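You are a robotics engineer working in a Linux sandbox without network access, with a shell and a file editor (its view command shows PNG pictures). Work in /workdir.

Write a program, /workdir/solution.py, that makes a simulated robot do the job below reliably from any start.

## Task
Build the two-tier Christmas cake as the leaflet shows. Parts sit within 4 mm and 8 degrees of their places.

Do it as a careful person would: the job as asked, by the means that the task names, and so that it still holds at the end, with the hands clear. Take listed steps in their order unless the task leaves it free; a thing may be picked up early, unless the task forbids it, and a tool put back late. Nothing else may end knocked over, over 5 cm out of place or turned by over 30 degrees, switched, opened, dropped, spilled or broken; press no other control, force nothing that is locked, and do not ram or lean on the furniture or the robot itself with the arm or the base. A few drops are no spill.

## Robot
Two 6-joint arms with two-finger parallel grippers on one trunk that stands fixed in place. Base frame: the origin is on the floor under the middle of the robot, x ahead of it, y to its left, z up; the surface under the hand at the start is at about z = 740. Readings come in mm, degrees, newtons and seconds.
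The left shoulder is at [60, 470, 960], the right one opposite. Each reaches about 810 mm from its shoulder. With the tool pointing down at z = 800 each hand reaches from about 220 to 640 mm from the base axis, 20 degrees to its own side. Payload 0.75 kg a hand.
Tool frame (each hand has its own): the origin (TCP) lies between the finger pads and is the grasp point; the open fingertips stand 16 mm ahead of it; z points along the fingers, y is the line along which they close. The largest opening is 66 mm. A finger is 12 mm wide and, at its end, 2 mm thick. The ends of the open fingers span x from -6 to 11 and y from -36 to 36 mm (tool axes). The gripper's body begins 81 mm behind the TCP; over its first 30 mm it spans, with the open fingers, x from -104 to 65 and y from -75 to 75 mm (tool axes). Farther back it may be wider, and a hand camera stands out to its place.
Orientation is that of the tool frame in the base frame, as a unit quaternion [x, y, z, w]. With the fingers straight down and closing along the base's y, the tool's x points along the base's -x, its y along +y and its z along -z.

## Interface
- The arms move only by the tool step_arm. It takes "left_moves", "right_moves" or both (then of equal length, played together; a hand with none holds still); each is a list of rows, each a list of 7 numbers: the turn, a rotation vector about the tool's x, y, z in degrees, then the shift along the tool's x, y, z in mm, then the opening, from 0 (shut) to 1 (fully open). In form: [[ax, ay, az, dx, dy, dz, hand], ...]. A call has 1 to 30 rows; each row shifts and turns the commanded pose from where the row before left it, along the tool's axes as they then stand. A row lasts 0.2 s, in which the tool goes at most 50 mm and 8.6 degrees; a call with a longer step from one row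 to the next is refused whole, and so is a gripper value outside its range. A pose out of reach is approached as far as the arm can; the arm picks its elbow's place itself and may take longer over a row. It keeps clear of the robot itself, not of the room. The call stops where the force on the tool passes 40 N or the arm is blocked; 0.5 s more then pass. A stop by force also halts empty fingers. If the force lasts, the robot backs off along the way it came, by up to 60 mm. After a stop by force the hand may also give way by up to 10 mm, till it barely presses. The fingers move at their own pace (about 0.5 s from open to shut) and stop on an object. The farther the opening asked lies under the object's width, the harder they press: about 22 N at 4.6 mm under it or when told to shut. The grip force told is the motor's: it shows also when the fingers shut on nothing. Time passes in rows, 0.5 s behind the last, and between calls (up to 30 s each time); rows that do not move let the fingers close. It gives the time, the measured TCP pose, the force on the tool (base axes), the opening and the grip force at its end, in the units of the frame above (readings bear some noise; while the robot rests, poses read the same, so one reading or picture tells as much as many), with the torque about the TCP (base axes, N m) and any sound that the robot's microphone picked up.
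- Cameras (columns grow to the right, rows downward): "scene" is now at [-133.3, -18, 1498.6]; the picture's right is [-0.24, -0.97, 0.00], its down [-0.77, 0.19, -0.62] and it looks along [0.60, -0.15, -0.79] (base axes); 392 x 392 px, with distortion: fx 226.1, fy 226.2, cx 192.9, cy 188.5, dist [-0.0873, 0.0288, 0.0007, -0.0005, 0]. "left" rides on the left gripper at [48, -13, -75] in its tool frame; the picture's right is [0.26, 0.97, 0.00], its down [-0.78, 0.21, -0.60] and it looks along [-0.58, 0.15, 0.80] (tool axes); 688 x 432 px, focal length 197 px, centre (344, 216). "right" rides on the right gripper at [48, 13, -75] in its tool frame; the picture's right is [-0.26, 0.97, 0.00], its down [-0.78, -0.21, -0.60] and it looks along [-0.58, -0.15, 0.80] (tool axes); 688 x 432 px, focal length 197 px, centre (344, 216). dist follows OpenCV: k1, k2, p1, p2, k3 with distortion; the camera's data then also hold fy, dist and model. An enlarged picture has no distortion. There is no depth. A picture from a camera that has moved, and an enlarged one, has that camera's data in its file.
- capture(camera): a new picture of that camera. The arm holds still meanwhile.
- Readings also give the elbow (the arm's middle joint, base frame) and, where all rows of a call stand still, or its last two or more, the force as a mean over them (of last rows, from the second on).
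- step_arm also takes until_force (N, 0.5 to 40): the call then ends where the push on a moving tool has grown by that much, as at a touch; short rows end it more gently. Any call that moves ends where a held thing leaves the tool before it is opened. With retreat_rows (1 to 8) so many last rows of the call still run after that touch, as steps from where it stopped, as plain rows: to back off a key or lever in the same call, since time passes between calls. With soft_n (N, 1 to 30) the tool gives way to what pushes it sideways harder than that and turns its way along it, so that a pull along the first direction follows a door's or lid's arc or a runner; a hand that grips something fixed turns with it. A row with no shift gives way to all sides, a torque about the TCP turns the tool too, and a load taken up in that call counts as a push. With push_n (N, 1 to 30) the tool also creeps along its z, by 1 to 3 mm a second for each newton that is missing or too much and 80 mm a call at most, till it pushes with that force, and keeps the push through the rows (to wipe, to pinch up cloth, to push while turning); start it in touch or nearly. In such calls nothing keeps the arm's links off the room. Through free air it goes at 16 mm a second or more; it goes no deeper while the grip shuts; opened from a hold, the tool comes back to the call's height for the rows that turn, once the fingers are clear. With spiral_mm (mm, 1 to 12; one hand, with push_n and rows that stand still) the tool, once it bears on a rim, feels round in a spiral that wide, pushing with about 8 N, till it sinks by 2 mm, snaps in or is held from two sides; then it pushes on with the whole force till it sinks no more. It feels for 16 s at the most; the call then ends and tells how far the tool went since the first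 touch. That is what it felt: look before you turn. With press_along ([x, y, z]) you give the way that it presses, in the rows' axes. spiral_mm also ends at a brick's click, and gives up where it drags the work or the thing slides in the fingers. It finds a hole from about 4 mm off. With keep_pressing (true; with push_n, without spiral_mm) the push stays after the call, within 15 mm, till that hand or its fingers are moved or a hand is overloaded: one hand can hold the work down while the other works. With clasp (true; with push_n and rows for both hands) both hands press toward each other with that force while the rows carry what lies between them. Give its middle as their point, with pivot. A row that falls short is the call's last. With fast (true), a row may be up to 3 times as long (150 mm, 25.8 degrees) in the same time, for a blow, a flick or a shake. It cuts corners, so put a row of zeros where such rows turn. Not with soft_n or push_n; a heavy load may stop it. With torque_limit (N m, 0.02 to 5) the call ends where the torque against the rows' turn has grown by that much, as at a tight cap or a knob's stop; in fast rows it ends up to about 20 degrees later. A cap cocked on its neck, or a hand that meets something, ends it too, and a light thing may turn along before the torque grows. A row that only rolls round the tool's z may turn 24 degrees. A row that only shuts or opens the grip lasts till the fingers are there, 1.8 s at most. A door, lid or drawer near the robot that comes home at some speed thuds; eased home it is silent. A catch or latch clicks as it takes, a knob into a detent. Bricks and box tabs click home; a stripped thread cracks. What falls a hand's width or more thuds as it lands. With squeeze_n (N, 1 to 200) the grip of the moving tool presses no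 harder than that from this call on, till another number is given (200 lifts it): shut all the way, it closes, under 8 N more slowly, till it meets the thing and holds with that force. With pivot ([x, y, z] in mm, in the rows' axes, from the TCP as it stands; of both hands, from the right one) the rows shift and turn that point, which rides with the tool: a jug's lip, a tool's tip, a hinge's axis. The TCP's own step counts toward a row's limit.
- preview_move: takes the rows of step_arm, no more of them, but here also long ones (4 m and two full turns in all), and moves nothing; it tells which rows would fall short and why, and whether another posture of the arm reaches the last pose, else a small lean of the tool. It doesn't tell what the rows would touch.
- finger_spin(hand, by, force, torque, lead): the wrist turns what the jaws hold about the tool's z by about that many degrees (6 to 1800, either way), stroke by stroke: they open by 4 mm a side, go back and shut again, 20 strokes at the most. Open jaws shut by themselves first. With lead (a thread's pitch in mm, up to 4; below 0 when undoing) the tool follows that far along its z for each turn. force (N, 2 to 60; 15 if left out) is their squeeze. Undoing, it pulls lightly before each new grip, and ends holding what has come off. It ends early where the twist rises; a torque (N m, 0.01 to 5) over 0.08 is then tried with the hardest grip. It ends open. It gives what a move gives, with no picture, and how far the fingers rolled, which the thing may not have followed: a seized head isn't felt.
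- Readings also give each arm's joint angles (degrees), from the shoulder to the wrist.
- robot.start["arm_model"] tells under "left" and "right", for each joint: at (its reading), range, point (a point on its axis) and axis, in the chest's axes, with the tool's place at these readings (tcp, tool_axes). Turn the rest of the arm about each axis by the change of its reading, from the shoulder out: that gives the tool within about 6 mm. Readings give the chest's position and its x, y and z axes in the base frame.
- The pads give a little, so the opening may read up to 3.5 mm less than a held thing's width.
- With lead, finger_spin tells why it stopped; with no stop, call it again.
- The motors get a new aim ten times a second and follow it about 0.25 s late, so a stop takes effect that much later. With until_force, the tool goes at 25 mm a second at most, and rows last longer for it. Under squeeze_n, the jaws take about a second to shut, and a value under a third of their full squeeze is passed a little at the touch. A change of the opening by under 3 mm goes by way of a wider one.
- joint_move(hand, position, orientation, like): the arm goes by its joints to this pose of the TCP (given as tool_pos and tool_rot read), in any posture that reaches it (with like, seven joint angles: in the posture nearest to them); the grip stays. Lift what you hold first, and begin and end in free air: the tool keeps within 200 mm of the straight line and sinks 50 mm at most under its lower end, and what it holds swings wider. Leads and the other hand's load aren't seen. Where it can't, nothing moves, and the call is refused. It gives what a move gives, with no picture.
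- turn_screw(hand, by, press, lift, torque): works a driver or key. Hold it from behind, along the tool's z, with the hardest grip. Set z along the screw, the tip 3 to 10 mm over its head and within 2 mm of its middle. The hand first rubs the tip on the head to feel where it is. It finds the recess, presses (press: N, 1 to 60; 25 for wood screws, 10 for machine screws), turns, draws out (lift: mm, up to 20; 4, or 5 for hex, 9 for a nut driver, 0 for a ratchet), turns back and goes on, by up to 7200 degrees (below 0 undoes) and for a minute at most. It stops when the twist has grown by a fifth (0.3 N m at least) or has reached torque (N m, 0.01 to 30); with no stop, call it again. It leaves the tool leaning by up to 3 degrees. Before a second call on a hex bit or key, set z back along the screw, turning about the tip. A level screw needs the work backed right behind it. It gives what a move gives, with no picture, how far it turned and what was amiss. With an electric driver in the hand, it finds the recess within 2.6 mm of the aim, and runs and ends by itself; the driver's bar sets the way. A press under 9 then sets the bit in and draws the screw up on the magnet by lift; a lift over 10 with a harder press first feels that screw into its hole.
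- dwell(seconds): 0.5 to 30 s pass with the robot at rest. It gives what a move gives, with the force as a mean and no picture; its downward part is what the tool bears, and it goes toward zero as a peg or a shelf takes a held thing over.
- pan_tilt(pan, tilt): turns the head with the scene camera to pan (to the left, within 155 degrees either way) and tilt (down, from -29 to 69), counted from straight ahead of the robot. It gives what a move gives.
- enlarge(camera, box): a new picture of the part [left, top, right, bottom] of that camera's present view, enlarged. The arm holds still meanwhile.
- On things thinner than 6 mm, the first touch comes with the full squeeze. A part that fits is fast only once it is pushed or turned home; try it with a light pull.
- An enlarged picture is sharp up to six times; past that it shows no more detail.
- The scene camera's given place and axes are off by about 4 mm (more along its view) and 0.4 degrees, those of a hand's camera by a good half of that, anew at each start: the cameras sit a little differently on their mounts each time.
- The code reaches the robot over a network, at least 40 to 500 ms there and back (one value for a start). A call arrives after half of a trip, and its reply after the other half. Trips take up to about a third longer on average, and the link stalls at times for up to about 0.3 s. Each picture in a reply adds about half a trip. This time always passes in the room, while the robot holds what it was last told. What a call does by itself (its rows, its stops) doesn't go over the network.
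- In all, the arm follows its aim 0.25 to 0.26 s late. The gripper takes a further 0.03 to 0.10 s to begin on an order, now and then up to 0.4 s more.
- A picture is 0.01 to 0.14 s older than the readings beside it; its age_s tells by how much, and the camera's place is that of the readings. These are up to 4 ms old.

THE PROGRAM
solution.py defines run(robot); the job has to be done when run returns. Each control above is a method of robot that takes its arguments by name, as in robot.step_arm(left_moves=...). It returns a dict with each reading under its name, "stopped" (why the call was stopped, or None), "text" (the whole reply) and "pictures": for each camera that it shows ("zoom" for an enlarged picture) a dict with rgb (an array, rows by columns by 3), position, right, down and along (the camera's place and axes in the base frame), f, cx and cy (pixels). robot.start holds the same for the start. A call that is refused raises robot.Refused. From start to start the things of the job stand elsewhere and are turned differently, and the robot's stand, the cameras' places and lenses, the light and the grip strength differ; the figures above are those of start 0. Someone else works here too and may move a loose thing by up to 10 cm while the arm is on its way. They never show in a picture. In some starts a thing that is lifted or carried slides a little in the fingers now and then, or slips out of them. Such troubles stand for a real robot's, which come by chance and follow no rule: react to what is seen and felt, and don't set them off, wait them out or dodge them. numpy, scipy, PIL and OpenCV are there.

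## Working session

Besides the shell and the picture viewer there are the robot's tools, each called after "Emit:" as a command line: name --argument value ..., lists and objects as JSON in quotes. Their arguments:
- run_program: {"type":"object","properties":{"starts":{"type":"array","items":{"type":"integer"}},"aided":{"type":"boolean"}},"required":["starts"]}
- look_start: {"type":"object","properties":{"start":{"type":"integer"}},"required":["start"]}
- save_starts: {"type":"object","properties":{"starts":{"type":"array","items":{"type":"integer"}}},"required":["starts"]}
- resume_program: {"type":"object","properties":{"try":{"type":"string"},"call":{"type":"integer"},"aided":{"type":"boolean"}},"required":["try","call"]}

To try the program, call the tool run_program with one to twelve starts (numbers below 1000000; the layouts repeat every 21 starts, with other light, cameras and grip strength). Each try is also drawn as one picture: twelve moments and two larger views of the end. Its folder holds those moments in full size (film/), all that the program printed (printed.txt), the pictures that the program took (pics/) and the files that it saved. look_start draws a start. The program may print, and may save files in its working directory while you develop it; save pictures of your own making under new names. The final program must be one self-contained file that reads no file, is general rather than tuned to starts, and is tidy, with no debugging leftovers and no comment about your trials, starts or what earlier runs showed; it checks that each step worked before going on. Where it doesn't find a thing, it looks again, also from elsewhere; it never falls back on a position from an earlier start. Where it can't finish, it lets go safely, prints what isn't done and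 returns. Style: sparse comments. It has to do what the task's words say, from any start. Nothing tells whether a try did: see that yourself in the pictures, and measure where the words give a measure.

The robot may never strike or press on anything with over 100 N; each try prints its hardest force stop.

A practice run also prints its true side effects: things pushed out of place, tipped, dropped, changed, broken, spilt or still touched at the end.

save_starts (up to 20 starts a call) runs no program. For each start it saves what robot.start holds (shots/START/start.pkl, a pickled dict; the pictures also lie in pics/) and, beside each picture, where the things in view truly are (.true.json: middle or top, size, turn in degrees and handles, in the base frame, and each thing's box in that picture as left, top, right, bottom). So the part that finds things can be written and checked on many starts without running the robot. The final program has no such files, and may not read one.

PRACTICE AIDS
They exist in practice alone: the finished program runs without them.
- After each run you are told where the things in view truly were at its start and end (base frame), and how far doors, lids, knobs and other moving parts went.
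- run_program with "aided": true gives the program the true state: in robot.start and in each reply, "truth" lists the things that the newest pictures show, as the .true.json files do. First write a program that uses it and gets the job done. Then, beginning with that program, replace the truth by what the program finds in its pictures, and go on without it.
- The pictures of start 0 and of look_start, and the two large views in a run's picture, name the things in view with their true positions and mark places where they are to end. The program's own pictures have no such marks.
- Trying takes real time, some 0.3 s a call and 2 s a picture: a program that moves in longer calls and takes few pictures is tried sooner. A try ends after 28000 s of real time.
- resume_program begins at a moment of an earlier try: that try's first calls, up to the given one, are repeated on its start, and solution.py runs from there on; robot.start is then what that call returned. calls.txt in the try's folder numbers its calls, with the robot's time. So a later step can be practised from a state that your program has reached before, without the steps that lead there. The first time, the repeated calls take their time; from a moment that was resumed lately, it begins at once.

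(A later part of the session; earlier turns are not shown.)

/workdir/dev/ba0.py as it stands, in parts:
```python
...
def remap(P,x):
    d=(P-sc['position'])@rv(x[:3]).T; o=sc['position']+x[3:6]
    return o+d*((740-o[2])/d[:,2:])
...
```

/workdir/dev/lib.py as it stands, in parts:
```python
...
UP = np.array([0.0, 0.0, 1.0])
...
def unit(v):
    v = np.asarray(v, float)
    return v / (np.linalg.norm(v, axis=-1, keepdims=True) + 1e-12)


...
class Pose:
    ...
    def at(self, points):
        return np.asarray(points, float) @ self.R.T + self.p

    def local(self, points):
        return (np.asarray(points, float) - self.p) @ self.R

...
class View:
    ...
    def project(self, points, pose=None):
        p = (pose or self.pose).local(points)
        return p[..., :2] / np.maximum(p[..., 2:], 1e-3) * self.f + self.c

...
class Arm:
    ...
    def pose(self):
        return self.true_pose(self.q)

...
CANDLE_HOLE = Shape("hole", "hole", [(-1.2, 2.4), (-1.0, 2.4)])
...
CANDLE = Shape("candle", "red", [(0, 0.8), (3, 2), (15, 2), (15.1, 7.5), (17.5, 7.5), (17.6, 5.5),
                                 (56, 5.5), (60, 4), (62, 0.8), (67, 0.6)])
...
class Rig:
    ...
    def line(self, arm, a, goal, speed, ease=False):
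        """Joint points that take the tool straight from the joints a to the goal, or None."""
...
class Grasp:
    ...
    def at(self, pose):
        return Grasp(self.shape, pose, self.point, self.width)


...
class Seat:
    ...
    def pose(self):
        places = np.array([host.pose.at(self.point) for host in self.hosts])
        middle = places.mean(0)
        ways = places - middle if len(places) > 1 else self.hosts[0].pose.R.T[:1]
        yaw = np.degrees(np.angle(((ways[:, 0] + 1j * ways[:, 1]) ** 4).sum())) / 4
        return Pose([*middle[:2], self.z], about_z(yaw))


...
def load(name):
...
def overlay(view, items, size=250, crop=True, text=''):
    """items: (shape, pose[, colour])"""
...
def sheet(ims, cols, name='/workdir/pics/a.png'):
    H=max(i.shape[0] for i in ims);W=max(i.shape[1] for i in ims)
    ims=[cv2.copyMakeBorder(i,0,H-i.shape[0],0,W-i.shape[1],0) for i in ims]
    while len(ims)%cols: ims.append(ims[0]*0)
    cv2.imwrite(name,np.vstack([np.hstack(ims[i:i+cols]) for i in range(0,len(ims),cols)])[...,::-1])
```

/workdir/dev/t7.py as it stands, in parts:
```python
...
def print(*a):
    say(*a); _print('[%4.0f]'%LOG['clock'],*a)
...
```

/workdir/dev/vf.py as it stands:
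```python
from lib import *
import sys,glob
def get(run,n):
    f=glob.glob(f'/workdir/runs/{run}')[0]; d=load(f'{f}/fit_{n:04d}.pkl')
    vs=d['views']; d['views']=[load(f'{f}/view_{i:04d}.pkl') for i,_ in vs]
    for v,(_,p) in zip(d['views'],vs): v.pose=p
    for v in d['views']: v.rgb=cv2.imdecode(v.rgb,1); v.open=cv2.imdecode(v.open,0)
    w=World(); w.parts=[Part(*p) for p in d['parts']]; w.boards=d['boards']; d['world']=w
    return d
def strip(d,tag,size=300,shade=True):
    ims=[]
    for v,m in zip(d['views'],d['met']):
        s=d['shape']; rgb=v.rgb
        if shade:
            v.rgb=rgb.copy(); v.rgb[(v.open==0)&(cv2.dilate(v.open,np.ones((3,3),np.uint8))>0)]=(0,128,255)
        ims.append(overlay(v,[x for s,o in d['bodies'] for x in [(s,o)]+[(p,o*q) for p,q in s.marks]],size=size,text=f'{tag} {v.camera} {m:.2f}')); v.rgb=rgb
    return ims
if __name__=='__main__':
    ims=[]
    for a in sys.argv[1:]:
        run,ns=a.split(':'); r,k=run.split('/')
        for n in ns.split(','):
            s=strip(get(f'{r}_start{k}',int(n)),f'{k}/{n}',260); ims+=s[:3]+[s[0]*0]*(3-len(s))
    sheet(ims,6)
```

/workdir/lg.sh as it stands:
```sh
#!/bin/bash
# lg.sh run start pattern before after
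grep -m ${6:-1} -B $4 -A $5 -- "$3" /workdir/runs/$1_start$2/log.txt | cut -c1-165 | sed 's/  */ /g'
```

Emit:
run_program --starts '[0,13,10,7,1,4]'

```text
start 0: the program ran to its end; ended at 2588 s after 1603 calls; force stops 0; side effects: tier candle2 is still touched; picture: runs/018_start0/film.png
truly, at the start (base frame, mm): large iced cake middle [486.0, -165.0, 778.0], turned -93.0 degrees; cake dowel middle [550.0, 158.0, 807.0], turned -90.0 degrees; cake pillar middle [633.0, 94.0, 765.0], turned -99.0 degrees; sugar fir middle [269.0, 214.0, 762.0], turned 161.0 degrees; cake candle middle [338.0, 158.0, 776.0], turned -90.0 degrees; cake dowel middle [550.0, 106.0, 807.0], turned -90.0 degrees; cake pillar middle [359.0, 238.0, 752.0], turned -10.0 degrees; sugar fir middle [511.0, 239.0, 748.0], turned 45.0 degrees; cake candle middle [338.0, 106.0, 776.0], turned -90.0 degrees; cake dowel middle [550.0, 54.0, 807.0], turned -90.0 degrees; cake pillar middle [620.0, 178.0, 765.0], turned 33.0 degrees; sugar fir middle [598.0, 224.0, 762.0], turned -168.0 degrees; cake candle middle [340.0, 56.0, 776.0], turned -90.0 degrees; cake dowel middle [550.0, 2.0, 807.0], turned -90.0 degrees; cake pillar middle [491.0, 95.0, 783.0], turned -172.0 degrees; sugar fir middle [557.0, 215.0, 762.0], turned -169.0 degrees
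truly, at the end (base frame, mm): large iced cake middle [486.0, -165.0, 778.0], turned -93.0 degrees; sugar fir middle [528.0, -128.0, 893.0], turned 9.0 degrees; cake candle middle [338.0, 158.0, 776.0], turned -90.0 degrees; cake pillar middle [442.0, -204.0, 841.0], turned -36.0 degrees; sugar fir middle [442.0, -205.0, 893.0], turned 168.0 degrees; cake candle middle [338.0, 106.0, 776.0], turned -90.0 degrees; cake pillar middle [448.0, -123.0, 841.0], turned -72.0 degrees; sugar fir middle [523.0, -210.0, 893.0], turned 52.0 degrees; cake candle middle [503.0, -148.0, 1005.0], turned -94.0 degrees; sugar fir middle [447.0, -124.0, 893.0], turned 73.0 degrees; cake candle middle [531.0, -39.0, 759.0], turned 69.0 degrees; tier plate middle [485.0, -167.0, 878.0], turned 87.0 degrees; small iced cake middle [484.0, -168.0, 896.0], turned -6.0 degrees; pillar board middle [445.0, 80.0, 749.0], turned -90.0 degrees; tiered cake leaflet middle [781.0, -239.0, 873.0], turned -85.0 degrees; plate board middle [479.0, -458.0, 749.0], turned -86.0 degrees
[  73] calibrated on 16 pictures, misfit 0.16 px
[ 484] trying again: the dowel is not home
[ 606] trying again: a move was refused: row 25 steps farther than a row can; nothing moved
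[ 743] trying again: a pillar is not where it was
[1886] trying again: the left arm stopped: left hand out of reach, approached as far as the arm can
[2339] trying again: the candle did not stay where it was put
[2579] trying again: the candle does not go on
[2584] trying again: no way to bring the candle to its place
[2588] trying again: no way to bring the candle to its place
[2588] GAVE UP no way to bring the candle to its place
[2588] seated 14

start 13: the program ran to its end; ended at 575 s after 474 calls; force stops 0; side effects: none; picture: runs/018_start13/film.png
truly, at the start (base frame, mm): large iced cake middle [541.0, -180.0, 778.0], turned -89.0 degrees; cake dowel middle [600.0, 158.0, 807.0], turned -90.0 degrees; cake pillar middle [406.0, 211.0, 765.0], turned -157.0 degrees; sugar fir middle [658.0, 31.0, 762.0], turned 4.0 degrees; cake candle middle [388.0, 158.0, 776.0], turned -90.0 degrees; cake dowel middle [600.0, 106.0, 807.0], turned -90.0 degrees; cake pillar middle [313.0, -31.0, 751.0], turned -87.0 degrees; sugar fir middle [466.0, 236.0, 762.0], turned 169.0 degrees; cake candle middle [388.0, 106.0, 776.0], turned -90.0 degrees; cake dowel middle [600.0, 54.0, 807.0], turned -90.0 degrees; cake pillar middle [648.0, 217.0, 752.0], turned -35.0 degrees; sugar fir middle [612.0, 256.0, 762.0], turned -103.0 degrees; cake candle middle [390.0, 56.0, 776.0], turned -90.0 degrees; cake dowel middle [600.0, 2.0, 807.0], turned -90.0 degrees; cake pillar middle [392.0, -264.0, 765.0], turned -173.0 degrees; sugar fir middle [558.0, 90.0, 780.0], turned -74.0 degrees
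truly, at the end (base frame, mm): large iced cake middle [542.0, -180.0, 778.0], turned -89.0 degrees; cake dowel middle [501.0, -222.0, 820.0], turned 15.0 degrees; cake pillar middle [308.0, 51.0, 765.0], turned -67.0 degrees; sugar fir middle [658.0, 31.0, 762.0], turned 4.0 degrees; cake candle middle [388.0, 158.0, 776.0], turned -90.0 degrees; cake dowel middle [500.0, -141.0, 820.0], turned -170.0 degrees; cake pillar middle [313.0, -31.0, 751.0], turned -87.0 degrees; sugar fir middle [466.0, 236.0, 762.0], turned 169.0 degrees; cake candle middle [388.0, 106.0, 776.0], turned -90.0 degrees; cake dowel middle [584.0, -220.0, 820.0], turned -43.0 degrees; cake pillar middle [648.0, 217.0, 752.0], turned -35.0 degrees; sugar fir middle [612.0, 256.0, 762.0], turned -103.0 degrees; cake candle middle [390.0, 56.0, 776.0], turned -90.0 degrees; cake pillar middle [582.0, -139.0, 841.0], turned 82.0 degrees; sugar fir middle [558.0, 90.0, 780.0], turned -74.0 degrees; cake candle middle [388.0, 1.0, 776.0], turned -90.0 degrees
[  57] calibrated on 16 pictures, misfit 0.16 px
[ 483] trying again: the right arm stopped: right hand out of reach, approached as far as the arm can
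[ 487] trying again: the right arm stopped: right hand out of reach, approached as far as the arm can
[ 571] trying again: the right arm stopped: right hand out of reach, approached as far as the arm can
[ 575] trying again: the right arm stopped: right hand out of reach, approached as far as the arm can
[ 575] GAVE UP the right arm stopped: right hand out of reach, approached as far as the arm can
[ 575] seated 5

start 10: the program ran to its end; ended at 348 s after 268 calls; force stops 0; side effects: tier dowel3 is still touched; picture: runs/018_start10/film.png
truly, at the start (base frame, mm): large iced cake middle [565.0, -67.0, 778.0], turned -88.0 degrees; cake dowel middle [600.0, 258.0, 807.0], turned -90.0 degrees; cake pillar middle [535.0, 144.0, 783.0], turned -174.0 degrees; sugar fir middle [311.0, 280.0, 762.0], turned 65.0 degrees; cake candle middle [388.0, 258.0, 776.0], turned -90.0 degrees; cake dowel middle [600.0, 206.0, 807.0], turned -90.0 degrees; cake pillar middle [630.0, 337.0, 765.0], turned 46.0 degrees; sugar fir middle [428.0, 173.0, 780.0], turned -123.0 degrees; cake candle middle [388.0, 206.0, 776.0], turned -90.0 degrees; cake dowel middle [600.0, 154.0, 807.0], turned -90.0 degrees; cake pillar middle [344.0, 30.0, 765.0], turned 116.0 degrees; sugar fir middle [540.0, 325.0, 762.0], turned 174.0 degrees; cake candle middle [390.0, 156.0, 776.0], turned -90.0 degrees; cake dowel middle [600.0, 102.0, 807.0], turned -90.0 degrees; cake pillar middle [678.0, 141.0, 765.0], turned -77.0 degrees; sugar fir middle [317.0, 221.0, 762.0], turned -11.0 degrees
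truly, at the end (base frame, mm): large iced cake middle [565.0, -67.0, 778.0], turned -88.0 degrees; cake dowel middle [604.0, -25.0, 820.0], turned -23.0 degrees; cake pillar middle [535.0, 144.0, 783.0], turned -174.0 degrees; sugar fir middle [311.0, 280.0, 762.0], turned 65.0 degrees; cake candle middle [388.0, 258.0, 776.0], turned -90.0 degrees; cake dowel middle [607.0, -106.0, 820.0], turned 157.0 degrees; cake pillar middle [630.0, 337.0, 765.0], turned 46.0 degrees; sugar fir middle [428.0, 173.0, 780.0], turned -122.0 degrees; cake candle middle [388.0, 206.0, 776.0], turned -90.0 degrees; cake dowel middle [522.0, -27.0, 820.0], turned -113.0 degrees; cake pillar middle [344.0, 30.0, 765.0], turned 116.0 degrees; sugar fir middle [540.0, 325.0, 762.0], turned 174.0 degrees; cake candle middle [390.0, 156.0, 776.0], turned -90.0 degrees; cake dowel middle [601.0, 104.0, 929.0], turned -91.0 degrees; cake pillar middle [678.0, 141.0, 765.0], turned -77.0 degrees; sugar fir middle [317.0, 221.0, 762.0], turned -11.0 degrees
[  59] calibrated on 15 pictures, misfit 0.18 px
[ 336] trying again: a move was refused: row 24 steps farther than a row can; nothing moved
[ 341] trying again: a move was refused: row 23 steps farther than a row can; nothing moved
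[ 344] trying again: a move was refused: row 21 steps farther than a row can; nothing moved
[ 348] trying again: a move was refused: row 20 steps farther than a row can; nothing moved
[ 348] GAVE UP a move was refused: row 20 steps farther than a row can; nothing moved
[ 348] seated 3

start 7: the program ran to its end; ended at 682 s after 561 calls; force stops 0; side effects: none; picture: runs/018_start7/film.png
truly, at the start (base frame, mm): large iced cake middle [531.0, -282.0, 778.0], turned -88.0 degrees; cake dowel middle [550.0, 58.0, 807.0], turned -90.0 degrees; cake pillar middle [359.0, 110.0, 765.0], turned 53.0 degrees; sugar fir middle [439.0, -46.0, 780.0], turned 138.0 degrees; cake candle middle [338.0, 58.0, 776.0], turned -90.0 degrees; cake dowel middle [550.0, 6.0, 807.0], turned -90.0 degrees; cake pillar middle [284.0, -156.0, 765.0], turned 39.0 degrees; sugar fir middle [319.0, 155.0, 762.0], turned -7.0 degrees; cake candle middle [338.0, 6.0, 776.0], turned -90.0 degrees; cake dowel middle [550.0, -46.0, 807.0], turned -90.0 degrees; cake pillar middle [542.0, 105.0, 765.0], turned 172.0 degrees; sugar fir middle [611.0, 24.0, 762.0], turned 13.0 degrees; cake candle middle [340.0, -44.0, 776.0], turned -90.0 degrees; cake dowel middle [550.0, -98.0, 807.0], turned -90.0 degrees; cake pillar middle [466.0, 133.0, 752.0], turned -8.0 degrees; sugar fir middle [374.0, -60.0, 780.0], turned -90.0 degrees
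truly, at the end (base frame, mm): large iced cake middle [531.0, -282.0, 778.0], turned -88.0 degrees; cake dowel middle [492.0, -325.0, 820.0], turned 169.0 degrees; cake pillar middle [571.0, -238.0, 841.0], turned -40.0 degrees; sugar fir middle [439.0, -47.0, 780.0], turned 138.0 degrees; cake candle middle [338.0, 57.0, 776.0], turned -90.0 degrees; cake dowel middle [489.0, -243.0, 820.0], turned 150.0 degrees; cake pillar middle [284.0, -156.0, 765.0], turned 39.0 degrees; sugar fir middle [319.0, 155.0, 762.0], turned -7.0 degrees; cake candle middle [338.0, 6.0, 776.0], turned -90.0 degrees; cake dowel middle [574.0, -322.0, 820.0], turned -165.0 degrees; cake pillar middle [573.0, -322.0, 841.0], turned -131.0 degrees; sugar fir middle [611.0, 24.0, 762.0], turned 13.0 degrees; cake candle middle [341.0, -45.0, 776.0], turned -90.0 degrees; cake pillar middle [489.0, -243.0, 841.0], turned 26.0 degrees; sugar fir middle [374.0, -61.0, 780.0], turned -91.0 degrees; cake candle middle [338.0, -100.0, 776.0], turned -90.0 degrees
[  55] calibrated on 16 pictures, misfit 0.27 px
[ 604] trying again: no pillar can be reached
[ 639] trying again: no pillar can be reached
[ 680] trying again: the right arm stopped: right hand out of reach, approached as far as the arm can
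[ 682] trying again: the right arm stopped: right hand out of reach, approached as far as the arm can
[ 682] GAVE UP the right arm stopped: right hand out of reach, approached as far as the arm can
[ 682] seated 7

start 1: the program ran to its end; ended at 419 s after 480 calls; force stops 0; side effects: tier dowel3 is still touched; picture: runs/018_start1/film.png
truly, at the start (base frame, mm): large iced cake middle [547.0, -105.0, 778.0], turned -92.0 degrees; cake dowel middle [600.0, 208.0, 807.0], turned -90.0 degrees; cake pillar middle [334.0, 61.0, 765.0], turned 116.0 degrees; sugar fir middle [516.0, 299.0, 762.0], turned 133.0 degrees; cake candle middle [388.0, 208.0, 776.0], turned -90.0 degrees; cake dowel middle [600.0, 156.0, 807.0], turned -90.0 degrees; cake pillar middle [379.0, 302.0, 765.0], turned -134.0 degrees; sugar fir middle [319.0, 223.0, 762.0], turned 77.0 degrees; cake candle middle [388.0, 156.0, 776.0], turned -90.0 degrees; cake dowel middle [600.0, 104.0, 807.0], turned -90.0 degrees; cake pillar middle [485.0, 211.0, 783.0], turned -20.0 degrees; sugar fir middle [661.0, 241.0, 762.0], turned -50.0 degrees; cake candle middle [390.0, 106.0, 776.0], turned -90.0 degrees; cake dowel middle [600.0, 52.0, 807.0], turned -90.0 degrees; cake pillar middle [550.0, 95.0, 783.0], turned 5.0 degrees; sugar fir middle [320.0, 136.0, 762.0], turned 107.0 degrees
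truly, at the end (base frame, mm): large iced cake middle [547.0, -105.0, 778.0], turned -92.0 degrees; cake dowel middle [589.0, -66.0, 820.0], turned -34.0 degrees; cake pillar middle [334.0, 61.0, 765.0], turned 116.0 degrees; cake candle middle [388.0, 208.0, 776.0], turned -90.0 degrees; cake dowel middle [600.0, 156.0, 807.0], turned -90.0 degrees; cake pillar middle [379.0, 302.0, 765.0], turned -134.0 degrees; sugar fir middle [319.0, 223.0, 762.0], turned 77.0 degrees; cake candle middle [388.0, 156.0, 776.0], turned -90.0 degrees; cake dowel middle [600.0, 104.0, 807.0], turned -90.0 degrees; cake pillar middle [485.0, 211.0, 783.0], turned -20.0 degrees; sugar fir middle [661.0, 241.0, 762.0], turned -50.0 degrees; cake candle middle [390.0, 106.0, 776.0], turned -90.0 degrees; cake dowel middle [584.0, -144.0, 896.0], turned -21.0 degrees; sugar fir middle [320.0, 136.0, 762.0], turned 107.0 degrees; cake candle middle [388.0, 51.0, 776.0], turned -90.0 degrees; tier plate middle [505.0, -509.0, 770.0], turned 80.0 degrees
[  55] calibrated on 16 pictures, misfit 0.16 px
[ 227] trying again: the dowel does not go on
[ 294] trying again: the dowel does not go on
[ 361] trying again: the dowel does not go on
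[ 418] trying again: the dowel does not go on
[ 418] GAVE UP the dowel does not go on
[ 418] seated 1

start 4: the program ran to its end; ended at 1390 s after 1250 calls; force stops 0; side effects: tier candle2 is still touched; picture: runs/018_start4/film.png
truly, at the start (base frame, mm): large iced cake middle [566.0, -272.0, 778.0], turned -95.0 degrees; cake dowel middle [600.0, 58.0, 807.0], turned -90.0 degrees; cake pillar middle [412.0, 114.0, 765.0], turned -157.0 degrees; sugar fir middle [329.0, 13.0, 762.0], turned -71.0 degrees; cake candle middle [388.0, 58.0, 776.0], turned -90.0 degrees; cake dowel middle [600.0, 6.0, 807.0], turned -90.0 degrees; cake pillar middle [551.0, 34.0, 783.0], turned -101.0 degrees; sugar fir middle [317.0, 59.0, 762.0], turned 72.0 degrees; cake candle middle [388.0, 6.0, 776.0], turned -90.0 degrees; cake dowel middle [600.0, -46.0, 807.0], turned -90.0 degrees; cake pillar middle [327.0, -102.0, 765.0], turned 95.0 degrees; sugar fir middle [601.0, 142.0, 762.0], turned -60.0 degrees; cake candle middle [390.0, -44.0, 776.0], turned -90.0 degrees; cake dowel middle [600.0, -98.0, 807.0], turned -90.0 degrees; cake pillar middle [634.0, -31.0, 783.0], turned -168.0 degrees; sugar fir middle [456.0, 113.0, 762.0], turned -83.0 degrees
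truly, at the end (base frame, mm): large iced cake middle [566.0, -272.0, 778.0], turned -95.0 degrees; cake pillar middle [521.0, -311.0, 841.0], turned -177.0 degrees; sugar fir middle [609.0, -237.0, 893.0], turned -84.0 degrees; cake pillar middle [610.0, -236.0, 841.0], turned 139.0 degrees; sugar fir middle [601.0, -318.0, 893.0], turned 151.0 degrees; cake candle middle [388.0, 6.0, 776.0], turned -90.0 degrees; cake pillar middle [528.0, -229.0, 841.0], turned 43.0 degrees; sugar fir middle [520.0, -311.0, 893.0], turned 162.0 degrees; cake candle middle [578.0, -261.0, 947.0], turned -38.0 degrees; sugar fir middle [527.0, -229.0, 893.0], turned 157.0 degrees; cake candle middle [388.0, -99.0, 776.0], turned -90.0 degrees; tier plate middle [564.0, -274.0, 878.0], turned 175.0 degrees; small iced cake middle [563.0, -275.0, 896.0], turned 174.0 degrees; tiered cake leaflet middle [814.0, -251.0, 873.0], turned -86.0 degrees; pillar board middle [495.0, -20.0, 749.0], turned -90.0 degrees; plate board middle [516.0, -573.0, 749.0], turned -78.0 degrees
[  55] calibrated on 16 pictures, misfit 0.16 px
[ 350] trying again: the right arm stopped: right hand out of reach, approached as far as the arm can
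[1015] trying again: the left arm stopped: left hand out of reach, approached as far as the arm can
[1028] trying again: the left arm stopped: left hand out of reach, approached as far as the arm can
[1141] trying again: the fir does not go on
[1252] trying again: the candle does not go on
[1315] trying again: the candle does not go on
[1368] trying again: the candle cannot be made out in the fingers
[1390] trying again: the candle cannot be made out in the fingers
[1390] GAVE UP the candle cannot be made out in the fingers
[1390] seated 14
```

```bash
cd /workdir; ./lg.sh 018 4 "candle does not go on" 70 0 | grep -v " st " | cut -c1-150 | head -70
```

```text
[1226] glide right miss [-1.4 0.9 8.1] force [-13.2 -6.3 -3.3] q2 32 q4 95
[1226] fit 607 candle (held) [ 594.4 -256.8 931.8] d [ 0.3 -0. -0.8] rot [-0.3 1. 0. ] tilt 0.5 met [0.68 0.52 0.57]
[1226] fit 608 candle (held) [ 594.2 -256.7 931.8] d [ 0.1 0. -0.8] rot [-0.4 1.5 0. ] tilt 1.0 met [0.66 0.52 0.57]
[1226] fit 609 small cake [ 574.7 -273.7 870.7] d [-0.2 0.1 -0.1] rot [0. 0. 0.1] tilt 0.9 met [0.79 0.77 0.86]
[1231] glide right miss [ 0.7 1.2 15.8] force [-4.1 -2.3 1.6] q2 39 q4 89
[1231] fit 613 candle (held) [ 596.8 -255.9 926.9] d [-0.2 -0.2 -0.3] rot [-0. 0.4 -0. ] tilt 1.2 met [0.65 0.54 0.45]
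[1231] fit 614 candle (held) [ 596.7 -255.9 926.9] d [-0.3 -0.2 -0.3] rot [-0. 0.6 -0. ] tilt 1.0 met [0.66 0.54 0.47]
[1231] fit 615 small cake [ 574.8 -273.6 870.6] d [-0.1 0.1 -0. ] rot [0. 0. 0.] tilt 0.9 met [0.76 0.76 0.87]
[1234] fit 619 candle (held) [ 598.3 -255.2 934.9] d [-0.2 -0.2 0.2] rot [-0.1 0.4 -0. ] tilt 1.0 met [0.7 0.5 0.51]
[1234] fit 620 candle (held) [ 598.1 -255.2 935. ] d [-0.3 -0.2 0.3] rot [-0.1 0.6 -0. ] tilt 0.9 met [0.69 0.49 0.49]
[1234] fit 621 small cake [ 574.8 -273.7 870.5] d [-0.1 0. -0.1] rot [-0. 0. -0.1] tilt 0.9 met [0.83 0.68 0.86]
[1236] glide right miss [0.2 0.7 2.8] force [13. 5.2 10.1] q2 38 q4 90
[1238] glide right miss [-0.1 0.8 3.8] force [0.1 0.9 0.1] q2 39 q4 90
[1238] fit 625 candle (held) [ 595.5 -257. 927.6] d [ 0.2 -0.1 -0.1] rot [-0.1 0.1 0. ] tilt 0.2 met [0.69 0.51 0.57]
[1238] fit 626 candle (held) [ 595.4 -257. 927.6] d [ 0. -0.1 -0.1] rot [-0.2 0.5 -0. ] tilt 0.2 met [0.71 0.52 0.56]
[1238] fit 627 small cake [ 574.9 -273.7 870.5] d [-0.1 0. 0. ] rot [0. 0. 0.1] tilt 0.9 met [0.76 0.74 0.87]
[1240] glide right miss [-0.4 0.2 3.3] force [-1. 1.4 0.9] q2 40 q4 89
[1241] glide right miss [-0.9 0. 2.8] force [8.9 5.6 6.7] q2 40 q4 90
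[1241] fit 631 candle (held) [ 594.7 -257.7 927.6] d [-0.1 0. 0.3] rot [-0.2 -0. -0. ] tilt 0.2 met [0.71 0.52 0.59]
[1241] fit 632 candle (held) [ 594.7 -257.7 927.7] d [-0.2 0. 0.3] rot [-0.2 0.1 -0. ] tilt 0.1 met [0.71 0.52 0.59]
[1241] fit 633 small cake [ 574.8 -273.9 870.5] d [-0.1 -0. -0. ] rot [-0. 0. -0.1] tilt 0.8 met [0.78 0.78 0.88]
[1244] glide right miss [-0.5 -0.2 16.7] force [3.9 2.1 9.4] q2 43 q4 86
[1244] fit 637 candle (held) [ 595.5 -257. 927.6] d [-0.4 0.1 -0. ] rot [-0. 0.4 -0. ] tilt 1.3 met [0.7 0.56 0.59]
[1244] fit 638 candle (held) [ 595.1 -256.8 927.7] d [-0.7 0.2 0. ] rot [-0. 0.8 -0. ] tilt 0.9 met [0.74 0.56 0.59]
[1244] fit 639 small cake [ 574.7 -273.8 870.5] d [-0.1 -0. -0. ] rot [0. 0. 0.1] tilt 0.8 met [0.76 0.75 0.89]
[1244] fit 643 candle (held) [ 596. -256.6 927.5] d [ 0.1 0. -0.1] rot [ 0.2 -0.3 0. ] tilt 1.8 met [0.71 0.51 0.51]
[1244] fit 644 candle (held) [ 596.1 -256.6 927.5] d [ 0.1 0.1 -0.1] rot [ 0.4 -0.4 0. ] tilt 2.0 met [0.69 0.51 0.51]
[1244] fit 645 small cake [ 574.7 -274. 870.5] d [-0. -0.1 -0. ] rot [ 0. 0. -0.1] tilt 0.8 met [0.76 0.75 0.88]
[1248] glide right miss [-0.4 0.6 3.4] force [-8.5 -4.6 -2.7] q2 40 q4 89
[1249] glide right miss [-0.8 -0.3 2.9] force [-10.9 -5.4 -4.5] q2 40 q4 90
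[1249] fit 649 candle (held) [ 594.6 -257.9 927.8] d [ 0.2 -0.2 0. ] rot [ 0.1 -0.3 0. ] tilt 0.4 met [0.69 0.51 0.6 ]
[1249] fit 650 candle (held) [ 594.2 -257.6 927.9] d [-0.1 0.1 0.2] rot [ 0.6 -0.1 0. ] tilt 0.8 met [0.67 0.52 0.58]
[1249] fit 651 small cake [ 574.5 -274.1 870.4] d [-0.1 -0.1 -0. ] rot [-0. 0. -0.1] tilt 0.8 met [0.75 0.74 0.89]
[1252] glide right miss [-0.2 -0.3 15.7] force [-3.8 -1.9 8.3] q2 43 q4 87
[1252] fit 655 candle (held) [ 595.6 -257.7 927.5] d [-0.8 -0.5 0. ] rot [-1.1 0.9 -0.1] tilt 0.9 met [0.66 0.56 0.54]
[1252] fit 656 candle (held) [ 595.3 -257.7 927.5] d [-1.1 -0.6 0. ] rot [-1.5 1.5 -0.1] tilt 0.9 met [0.7 0.55 0.5 ]
[1252] fit 657 small cake [ 574.6 -274.2 870.4] d [-0.1 -0.1 0. ] rot [-0. 0. -0.1] tilt 0.8 met [0.76 0.77 0.88]
[1252] fit 661 candle (held) [ 595.6 -257.8 927.5] d [-0. -0.1 -0. ] rot [-0.3 0.1 -0. ] tilt 1.0 met [0.63 0.53 0.56]
[1252] fit 662 candle (held) [ 595.5 -257.8 927.5] d [-0.2 -0.2 -0. ] rot [-0.7 0.5 -0.1] tilt 1.1 met [0.67 0.53 0.52]
[1252] fit 663 small cake [ 574.5 -274.1 870.4] d [-0.1 -0. -0. ] rot [-0. 0. -0.1] tilt 0.8 met [0.74 0.78 0.88]
[1252] trying again: the candle does not go on
```

View /workdir/runs/018_start4/film.png

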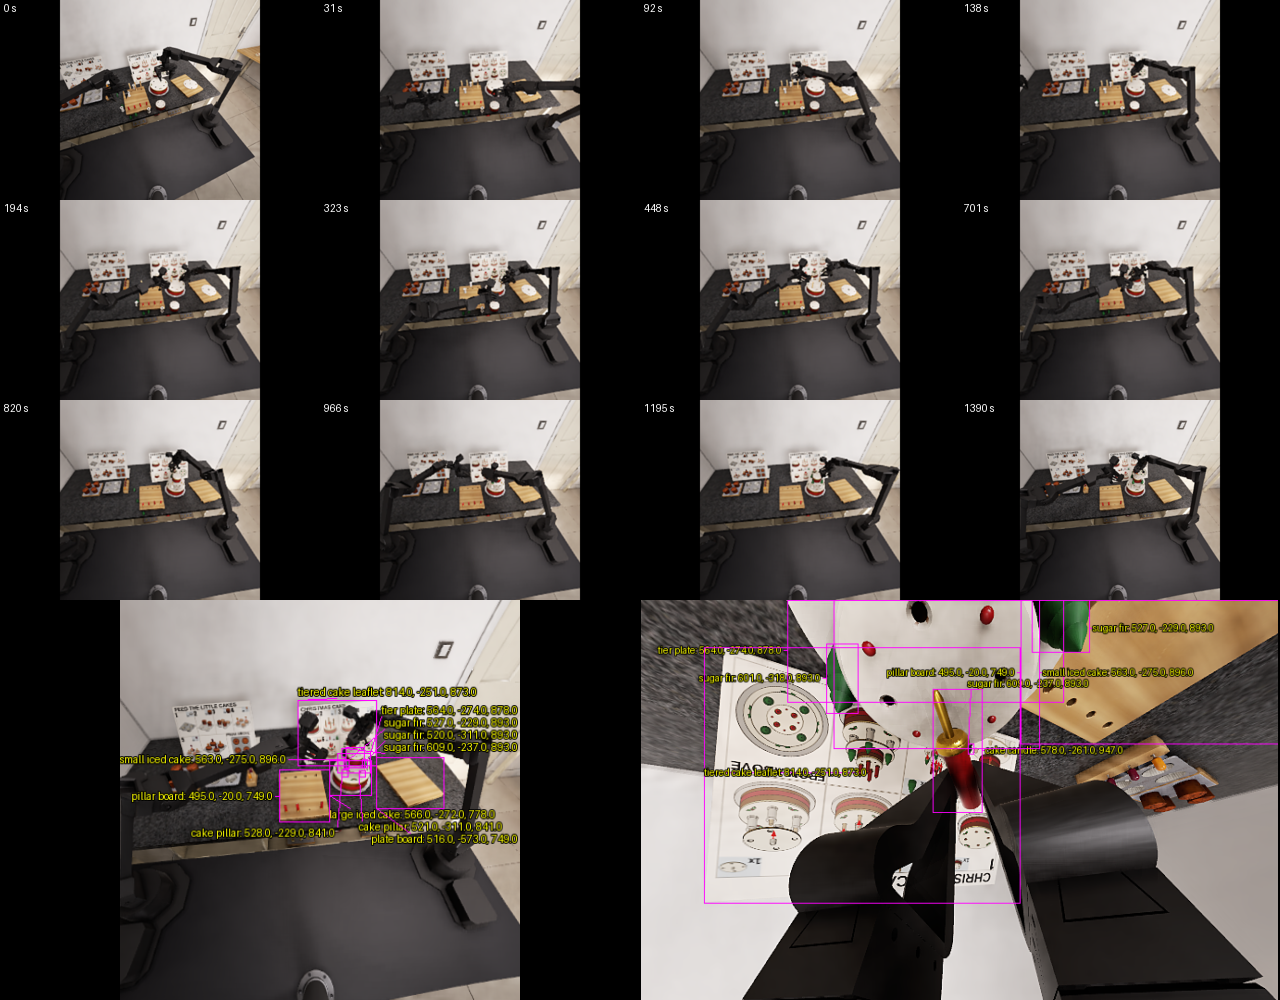

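```bash
cd /workdir; for s in 0 4 13 1; do ls -l --time-style=full-iso runs/018_start$s/{log.txt,film.png} | awk '{print $7,$9}'; done; du -sh runs/018_start0; cd dev; cat > v15.py <<'E'
from vf import *
ims=[]
for r,n in (('018_start4',607),('018_start4',637)):
    d=get(r,n); d['bodies']=[(CANDLE,d['out'])]
    for v,m in zip(d['views'],d['met']):
        ims.append(overlay(v,[(CANDLE,d['out']),(CANDLE_HOLE,d['out']*Pose([0,0,-12]),(0,255,255))],size=440,text=v.camera+' %.0f'%v.f))
sheet(ims,3)
E
python3 v15.py
```

```text
00:00:00.000000000 runs/018_start0/film.png
21:22:22.225502185 runs/018_start0/log.txt
00:00:00.000000000 runs/018_start4/film.png
20:56:04.082395551 runs/018_start4/log.txt
00:00:00.000000000 runs/018_start13/film.png
20:15:48.852041605 runs/018_start13/log.txt
00:00:00.000000000 runs/018_start1/film.png
20:13:31.344965697 runs/018_start1/log.txt
418M	runs/018_start0
```

View /workdir/pics/a.png

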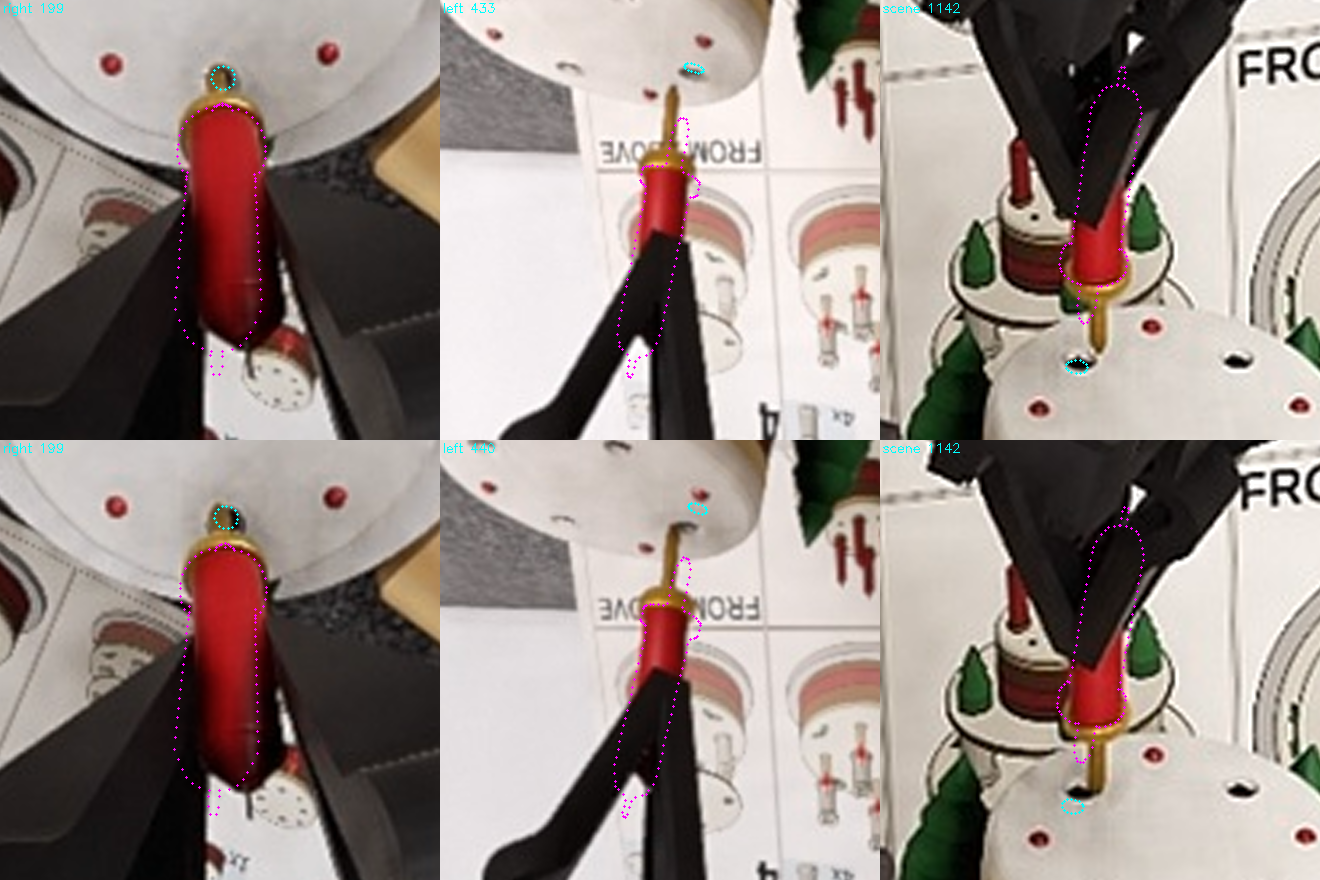

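```bash
cd /workdir; ls runs/018_start4/pics | wc -l; ls runs/018_start4/pics | sed 's/.*_//' | sort | uniq -c; awk '{print $4}' runs/018_start4/calls.txt | sort | uniq -c; grep -n "candle" runs/018_start4/log.txt | head -14 | cut -c1-150; grep -n "candle" runs/018_start0/log.txt | grep -v survey | head -60 | cut -c1-150 | sed -n '1,12p'; python3 - <<'E'
import json,glob
t=json.load(open(glob.glob('/workdir/shots/0/pics/*scene.true.json')[0]))
for x in (t if isinstance(t,list) else t.get('things',t)):
    if 'candle' in x['name'] or 'fir' in x['name']: print(x)
E
```

```text
1564
     18 left.json
     18 left.png
    152 right.json
    152 right.png
      2 scene.json
      2 scene.png
    610 zoom.json
    610 zoom.png
    169 capture
    610 enlarge
     11 joint_move
      1 pan_tilt
    459 step_arm
2:[  76] survey [('large cake', [570, -274, 778], 0), ('tier plate', [505, -617, 770], 0), ('small cake', [350, -214, 765], 0), ('dowel', [605, 5, 807
900:[1185] take candle tilt 1 right h48 lean15 az-40 c0.0 at [394. -44. 743.]
902:[1201]    fit 594 candle [393.1 -45.9 743.1] d [-1.  -2.4  0. ] rot [-2.7  0.7  0. ] tilt 2.5 met [0.6  0.79]
904:[1204]    fit 595 candle [393.2 -45.5 743.1] d [0.1 0.4 0. ] rot [ 0.2 -0.  -0. ] tilt 2.4 met [0.63 0.58]
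906:[1208]    fit 596 candle (held) [394.4 -44.8 774.4] d [ 0.3 -0.9  1.9] rot [ 0.2  0.5 -0. ] tilt 2.3 met [0.5  0.56]
907:[1208]    fit 597 candle (held) [398.2 -45.7 780. ] d [ 4.1 -1.7  7.6] rot [-5.  -8.6  0.7] tilt 9.7 met [0.58 0.74]
913:[1222]    fit 601 candle (held) [ 596.5 -255.7  932.7] d [ 2.4 -0.1 -0.8] rot [-0.1  0.2  0.3] tilt 0.3 met [0.73 0.4  0.55]
914:[1222]    fit 602 candle (held) [ 596.6 -256.   932.4] d [ 2.6 -0.4 -1. ] rot [-0.8  1.2  0.4] tilt 1.2 met [0.68 0.47 0.51]
921:[1226]    fit 607 candle (held) [ 594.4 -256.8  931.8] d [ 0.3 -0.  -0.8] rot [-0.3  1.   0. ] tilt 0.5 met [0.68 0.52 0.57]
922:[1226]    fit 608 candle (held) [ 594.2 -256.7  931.8] d [ 0.1  0.  -0.8] rot [-0.4  1.5  0. ] tilt 1.0 met [0.66 0.52 0.57]
928:[1231]    fit 613 candle (held) [ 596.8 -255.9  926.9] d [-0.2 -0.2 -0.3] rot [-0.   0.4 -0. ] tilt 1.2 met [0.65 0.54 0.45]
929:[1231]    fit 614 candle (held) [ 596.7 -255.9  926.9] d [-0.3 -0.2 -0.3] rot [-0.   0.6 -0. ] tilt 1.0 met [0.66 0.54 0.47]
934:[1234]    fit 619 candle (held) [ 598.3 -255.2  934.9] d [-0.2 -0.2  0.2] rot [-0.1  0.4 -0. ] tilt 1.0 met [0.7  0.5  0.51]
935:[1234]    fit 620 candle (held) [ 598.1 -255.2  935. ] d [-0.3 -0.2  0.3] rot [-0.1  0.6 -0. ] tilt 0.9 met [0.69 0.49 0.49]
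936:[2052] take candle tilt 3 right h48 lean15 az20 c0.0 at [333.   1. 743.]
938:[2073]    fit 573 candle [331.2   4.  743.1] d [-1.6  3.2  0. ] rot [1.4 0.2 0. ] tilt 3.9 met [0.64 0.5 ]
940:[2077]    fit 574 candle [330.5   4.1 743.1] d [-0.7  0.1  0. ] rot [0.3 0.1 0. ] tilt 4.1 met [0.66 0.6 ]
942:[2081]    fit 575 candle [330.3   4.2 743.1] d [-0.2  0.1  0. ] rot [0.2 0.4 0. ] tilt 4.0 met [0.68 0.67]
944:[2087]    fit 576 candle (held) [331.5   5.5 777.5] d [2.  0.5 1.7] rot [ 0.6 -0.9 -0. ] tilt 5.0 met [0.63 0.34]
945:[2087]    fit 577 candle (held) [341.2   7.4 777.2] d [11.6  2.4  1.3] rot [ 3.7 -8.4 -0.2] tilt 12.8 met [0.68 0.45]
951:[2101]    fit 581 candle (held) [ 507.1 -143.   940.2] d [3.8 3.2 6. ] rot [ 5.1 -4.4  0. ] tilt 6.8 met [0.65 0.44 0.6 ]
952:[2101]    fit 582 candle (held) [ 507.7 -142.9  940.6] d [4.4 3.3 6.4] rot [ 7.3 -5.6  0.1] tilt 9.4 met [0.63 0.41 0.56]
959:[2108]    fit 587 candle (held) [ 503.2 -146.3  928.5] d [ 0.6 -0.1  0.3] rot [ 0.7 -0.8 -0. ] tilt 1.4 met [0.6  0.42 0.48]
960:[2108]    fit 588 candle (held) [ 502.9 -145.9  928.5] d [0.3 0.3 0.3] rot [ 1.9 -0.  -0.1] tilt 2.2 met [0.61 0.44 0.54]
966:[2114]    fit 593 candle (held) [ 503.2 -145.3  926.3] d [-2.1 -1.6  0.4] rot [-1.   1.7 -0.1] tilt 0.1 met [0.65 0.36 0.54]
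967:[2114]    fit 594 candle (held) [ 501.7 -146.4  926.7] d [-3.7 -2.7  0.8] rot [-3.7  5.6 -0.2] tilt 4.6 met [0.7  0.39 0.58]
{'name': 'sugar fir', 'centre': [269.0, 214.0, 762.0], 'size': [23.0, 23.0, 44.0], 'yaw': 161.0, 'tilt': 0, 'foot_top_z': [740.0, 784.0], 'box': [100, 241, 108, 250]}
{'name': 'cake candle', 'centre': [338.0, 158.0, 776.0], 'size': [15.0, 15.0, 67.0], 'yaw': -90.0, 'tilt': 3, 'foot_top_z': [743.0, 810.0], 'box': [113, 218, 119, 226]}
{'name': 'sugar fir', 'centre': [511.0, 239.0, 748.0], 'size': [23.0, 23.0, 44.0], 'yaw': 45.0, 'tilt': 109, 'foot_top_z': [727.0, 769.0], 'box': [95, 189, 103, 199]}
{'name': 'cake candle', 'centre': [338.0, 106.0, 776.0], 'size': [15.0, 15.0, 67.0], 'yaw': -90.0, 'tilt': 3, 'foot_top_z': [743.0, 810.0], 'box': [127, 214, 133, 223]}
{'name': 'sugar fir', 'centre': [598.0, 224.0, 762.0], 'size': [23.0, 23.0, 44.0], 'yaw': -168.0, 'tilt': 0, 'foot_top_z': [740.0, 784.0], 'box': [98, 173, 104, 181]}
{'name': 'cake candle', 'centre': [340.0, 56.0, 776.0], 'size': [15.0, 15.0, 67.0], 'yaw': -90.0, 'tilt': 4, 'foot_top_z': [743.0, 810.0], 'box': [140, 211, 146, 220]}
{'name': 'sugar fir', 'centre': [557.0, 215.0, 762.0], 'size': [23.0, 23.0, 44.0], 'yaw': -169.0, 'tilt': 0, 'foot_top_z': [740.0, 784.0], 'box': [100, 181, 107, 189]}
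```

```bash
cd /workdir/dev; cat > v16.py <<'E'
from vf import *
def side(v,pose,lo=-15,hi=75,half=16,s=7):
    # the view drawn on the plane through the axis that faces the camera
    e=pose.local(v.pose.p); a=unit([-e[1],e[0],0])
    H,U=np.mgrid[hi:lo:-1/s,-half:half:1/s]
    P=pose.at(U[...,None]*a+H[...,None]*UP)
    im=cv2.remap(v.rgb,v.project(P).astype(np.float32),None,cv2.INTER_CUBIC)
    for h in range(lo,hi,5):
        y=int((hi-h)*s); cv2.line(im,(0,y),(14 if h%10==0 else 7,y),(0,255,255)); 
        if h%10==0: cv2.putText(im,str(h),(15,y+4),0,.4,(0,255,255))
    for u in range(-15,16,5): x=int((u+half)*s); cv2.line(im,(x,0),(x,8),(0,255,255))
    el=np.degrees(np.arctan2(e[2]-20,np.hypot(*e[:2])))
    cv2.putText(im,'%s el%.0f'%(v.camera,el),(40,24),0,.45,(255,255,0))
    return im
if __name__=='__main__':
    ims=[]
    for r,n,ks in (('018_start4',594,(0,1)),('018_start4',596,(0,1)),('018_start4',601,(1,2)),('018_start0',581,(1,2))):
        d=get(r,n)
        ims+=[side(d['views'][k],d['pose']) for k in ks]
    sheet(ims,8)
E
python3 v16.py
```

```text
(no output)
```

View /workdir/pics/a.png

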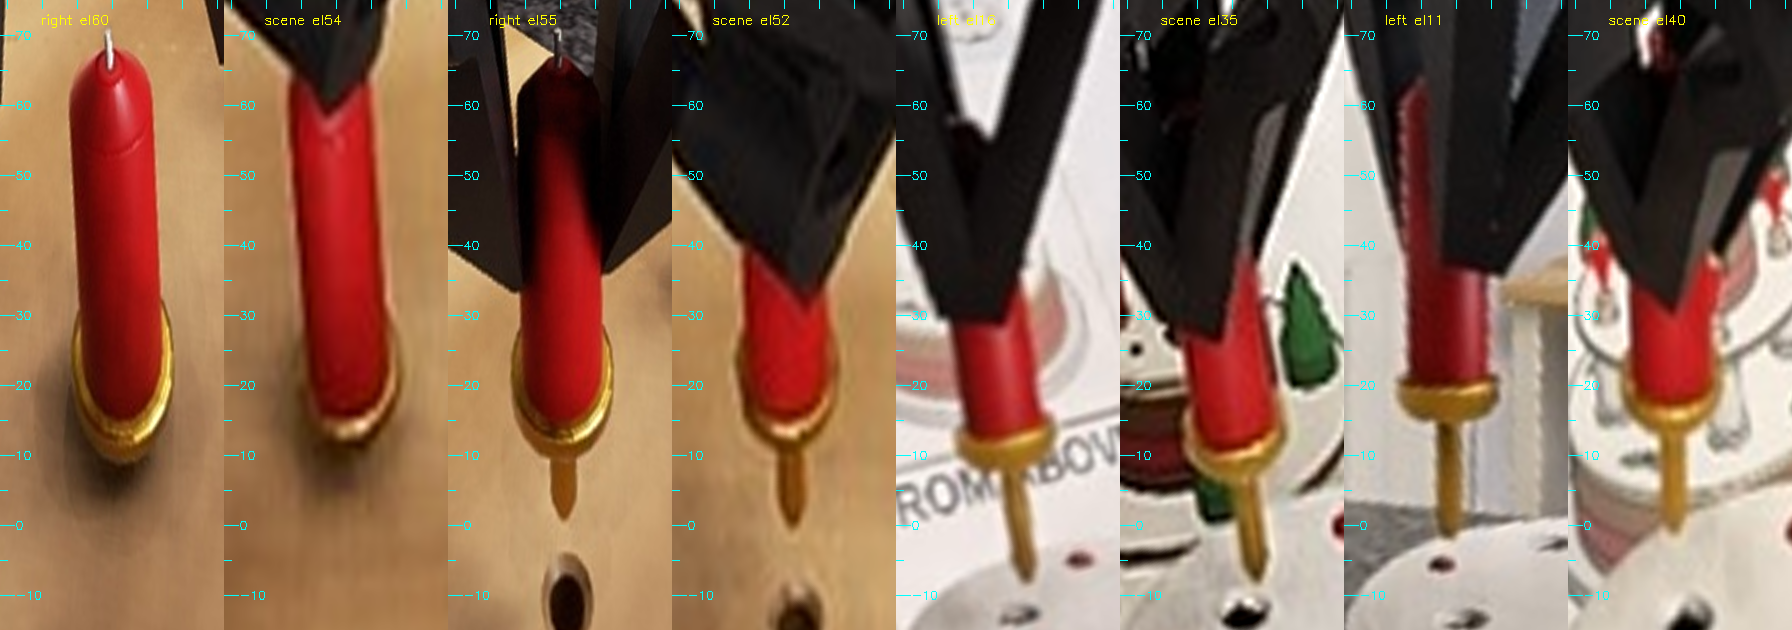

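```bash
cd /workdir; L(){ ./lg.sh 018 $1 "$2" $3 $4 $5| grep -v " st [0-9]" | grep -v CHECKP| cut -c1-140; echo; }; L 13 "trying" 4 0 4; L 7 "trying" 3 0 4; L 4 "trying again: the [lr]" 4 0 3; L 0 "trying again: the l" 4 0
```

```text
[ 467] take pillar tilt 90 right h20 lean45 az1 c0.6 at [340. -31. 753.]
[ 475] set_grip right 41 -> 40.3
[ 483] ODD ["right hand out of reach, approached as far as the arm can: row 2 (row 2: the arm would meet the robot's body; short by 6.0 mm a
[ 483] trying again: the right arm stopped: right hand out of reach, approached as far as the arm can
[ 483] take pillar tilt 90 right h20 lean52 az1 c0.7 at [340. -31. 753.]
[ 485] set_grip right 36 -> 35.8
[ 487] ODD ["right hand out of reach, approached as far as the arm can: row 5 (row 5: the arm would meet the robot's body; short by 6.0 mm a
[ 487] trying again: the right arm stopped: right hand out of reach, approached as far as the arm can
--
[ 552] take pillar tilt 1 right h20 lean45 az0 c0.0 at [312. 50. 739.]
[ 562] set_grip right 41 -> 40.9
[ 571] ODD ["right hand out of reach, approached as far as the arm can: row 9 (row 9: the arm would meet the robot's body; short by 13.0 mm 
[ 571] trying again: the right arm stopped: right hand out of reach, approached as far as the arm can
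[ 571] take pillar tilt 1 right h20 lean52 az0 c0.1 at [312. 50. 739.]
[ 574] set_grip right 36 -> 36.0
[ 575] ODD ["right hand out of reach, approached as far as the arm can: row 1 (row 1: the arm would meet the robot's body; short by 5.0 mm a
[ 575] trying again: the right arm stopped: right hand out of reach, approached as far as the arm can

[ 604] fit 234 pillar [ 482. -241.5 816.6] d [ 0.5 -0.2 0.7] rot [ 1.3 -0.4 0. ] tilt 1.5 met [0.48 0.51 0.36]
[ 604] confirm pillar off [ 0.3 -1. 0.6] tilt 1.5
[ 604] trying again: no pillar can be reached
[ 639] survey [('large cake', [522, -279, 778], 0), ('tier plate', [510, -538, 770], 0), ('small cake', [314, -256, 765], 0), ('candle', [33
[ 639] trying again: no pillar can be reached
--
[ 668] take pillar tilt 0 right h20 lean52 az-30 c0.6 at [ 276. -154. 740.]
[ 674] set_grip right 36 -> 35.7
[ 680] ODD ["right hand out of reach, approached as far as the arm can: row 27 (row 27: the arm would meet the robot's body; short by 9.0 mm
[ 680] trying again: the right arm stopped: right hand out of reach, approached as far as the arm can
--
[ 680] take pillar tilt 0 right h25 lean60 az-30 c0.7 at [ 276. -154. 740.]
[ 682] set_grip right 36 -> 35.7
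[ 682] ODD ["right hand out of reach, approached as far as the arm can: row 1 (row 1: the arm would meet the robot's body; short by 4.0 mm a
[ 682] trying again: the right arm stopped: right hand out of reach, approached as far as the arm can

[ 325] take pillar tilt 0 right h32 lean60 az-40 c0.4 at [ 331. -103. 740.]
[ 337] set_grip right 41 -> 41.0
[ 350] ODD ["right hand out of reach, approached as far as the arm can: row 23 (row 23: the arm would meet the robot's body; short by 5.0 mm
[ 350] trying again: the right arm stopped: right hand out of reach, approached as far as the arm can
--
[ 999] put rest left h13 lean54 az30 c1.0 at [310. 58. 740.]
[1014] watch 2
[1014] fit 496 fir (held) [312.2 56.2 755.4] d [-0.2 0. -0.1] rot [-0.3 0.2 -0. ] tilt 0.8 met [0.86 0.94 0.28]
[1015] ODD ["left hand out of reach, approached as far as the arm can: row 3 (row 3: the arm would meet the robot's body; short by 4.0 mm an
[1015] trying again: the left arm stopped: left hand out of reach, approached as far as the arm can
[1018] put rest left h13 lean55 az10 c0.8 at [310. -2. 740.]
[1028] ODD ["left hand out of reach, approached as far as the arm can: row 6 (row 6: the arm would meet the robot's body; short by 5.0 mm an
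[1028] trying again: the left arm stopped: left hand out of reach, approached as far as the arm can

[1865] set_grip left 0 -> 21.0
[1867] fit 531 fir (held) [521.9 227. 783. ] d [-0.8 0.5 0.4] rot [0.3 0.5 0.4] tilt 108.2 met [0.79 0.87]
[1867] put rest left h8 lean61 az20 c4.4 at [316. 28. 758.]
[1886] ODD ["left hand out of reach, approached as far as the arm can: row 19 (row 19: the arm would meet the robot's body; short by 4.0 mm 
[1886] trying again: the left arm stopped: left hand out of reach, approached as far as the arm can
```

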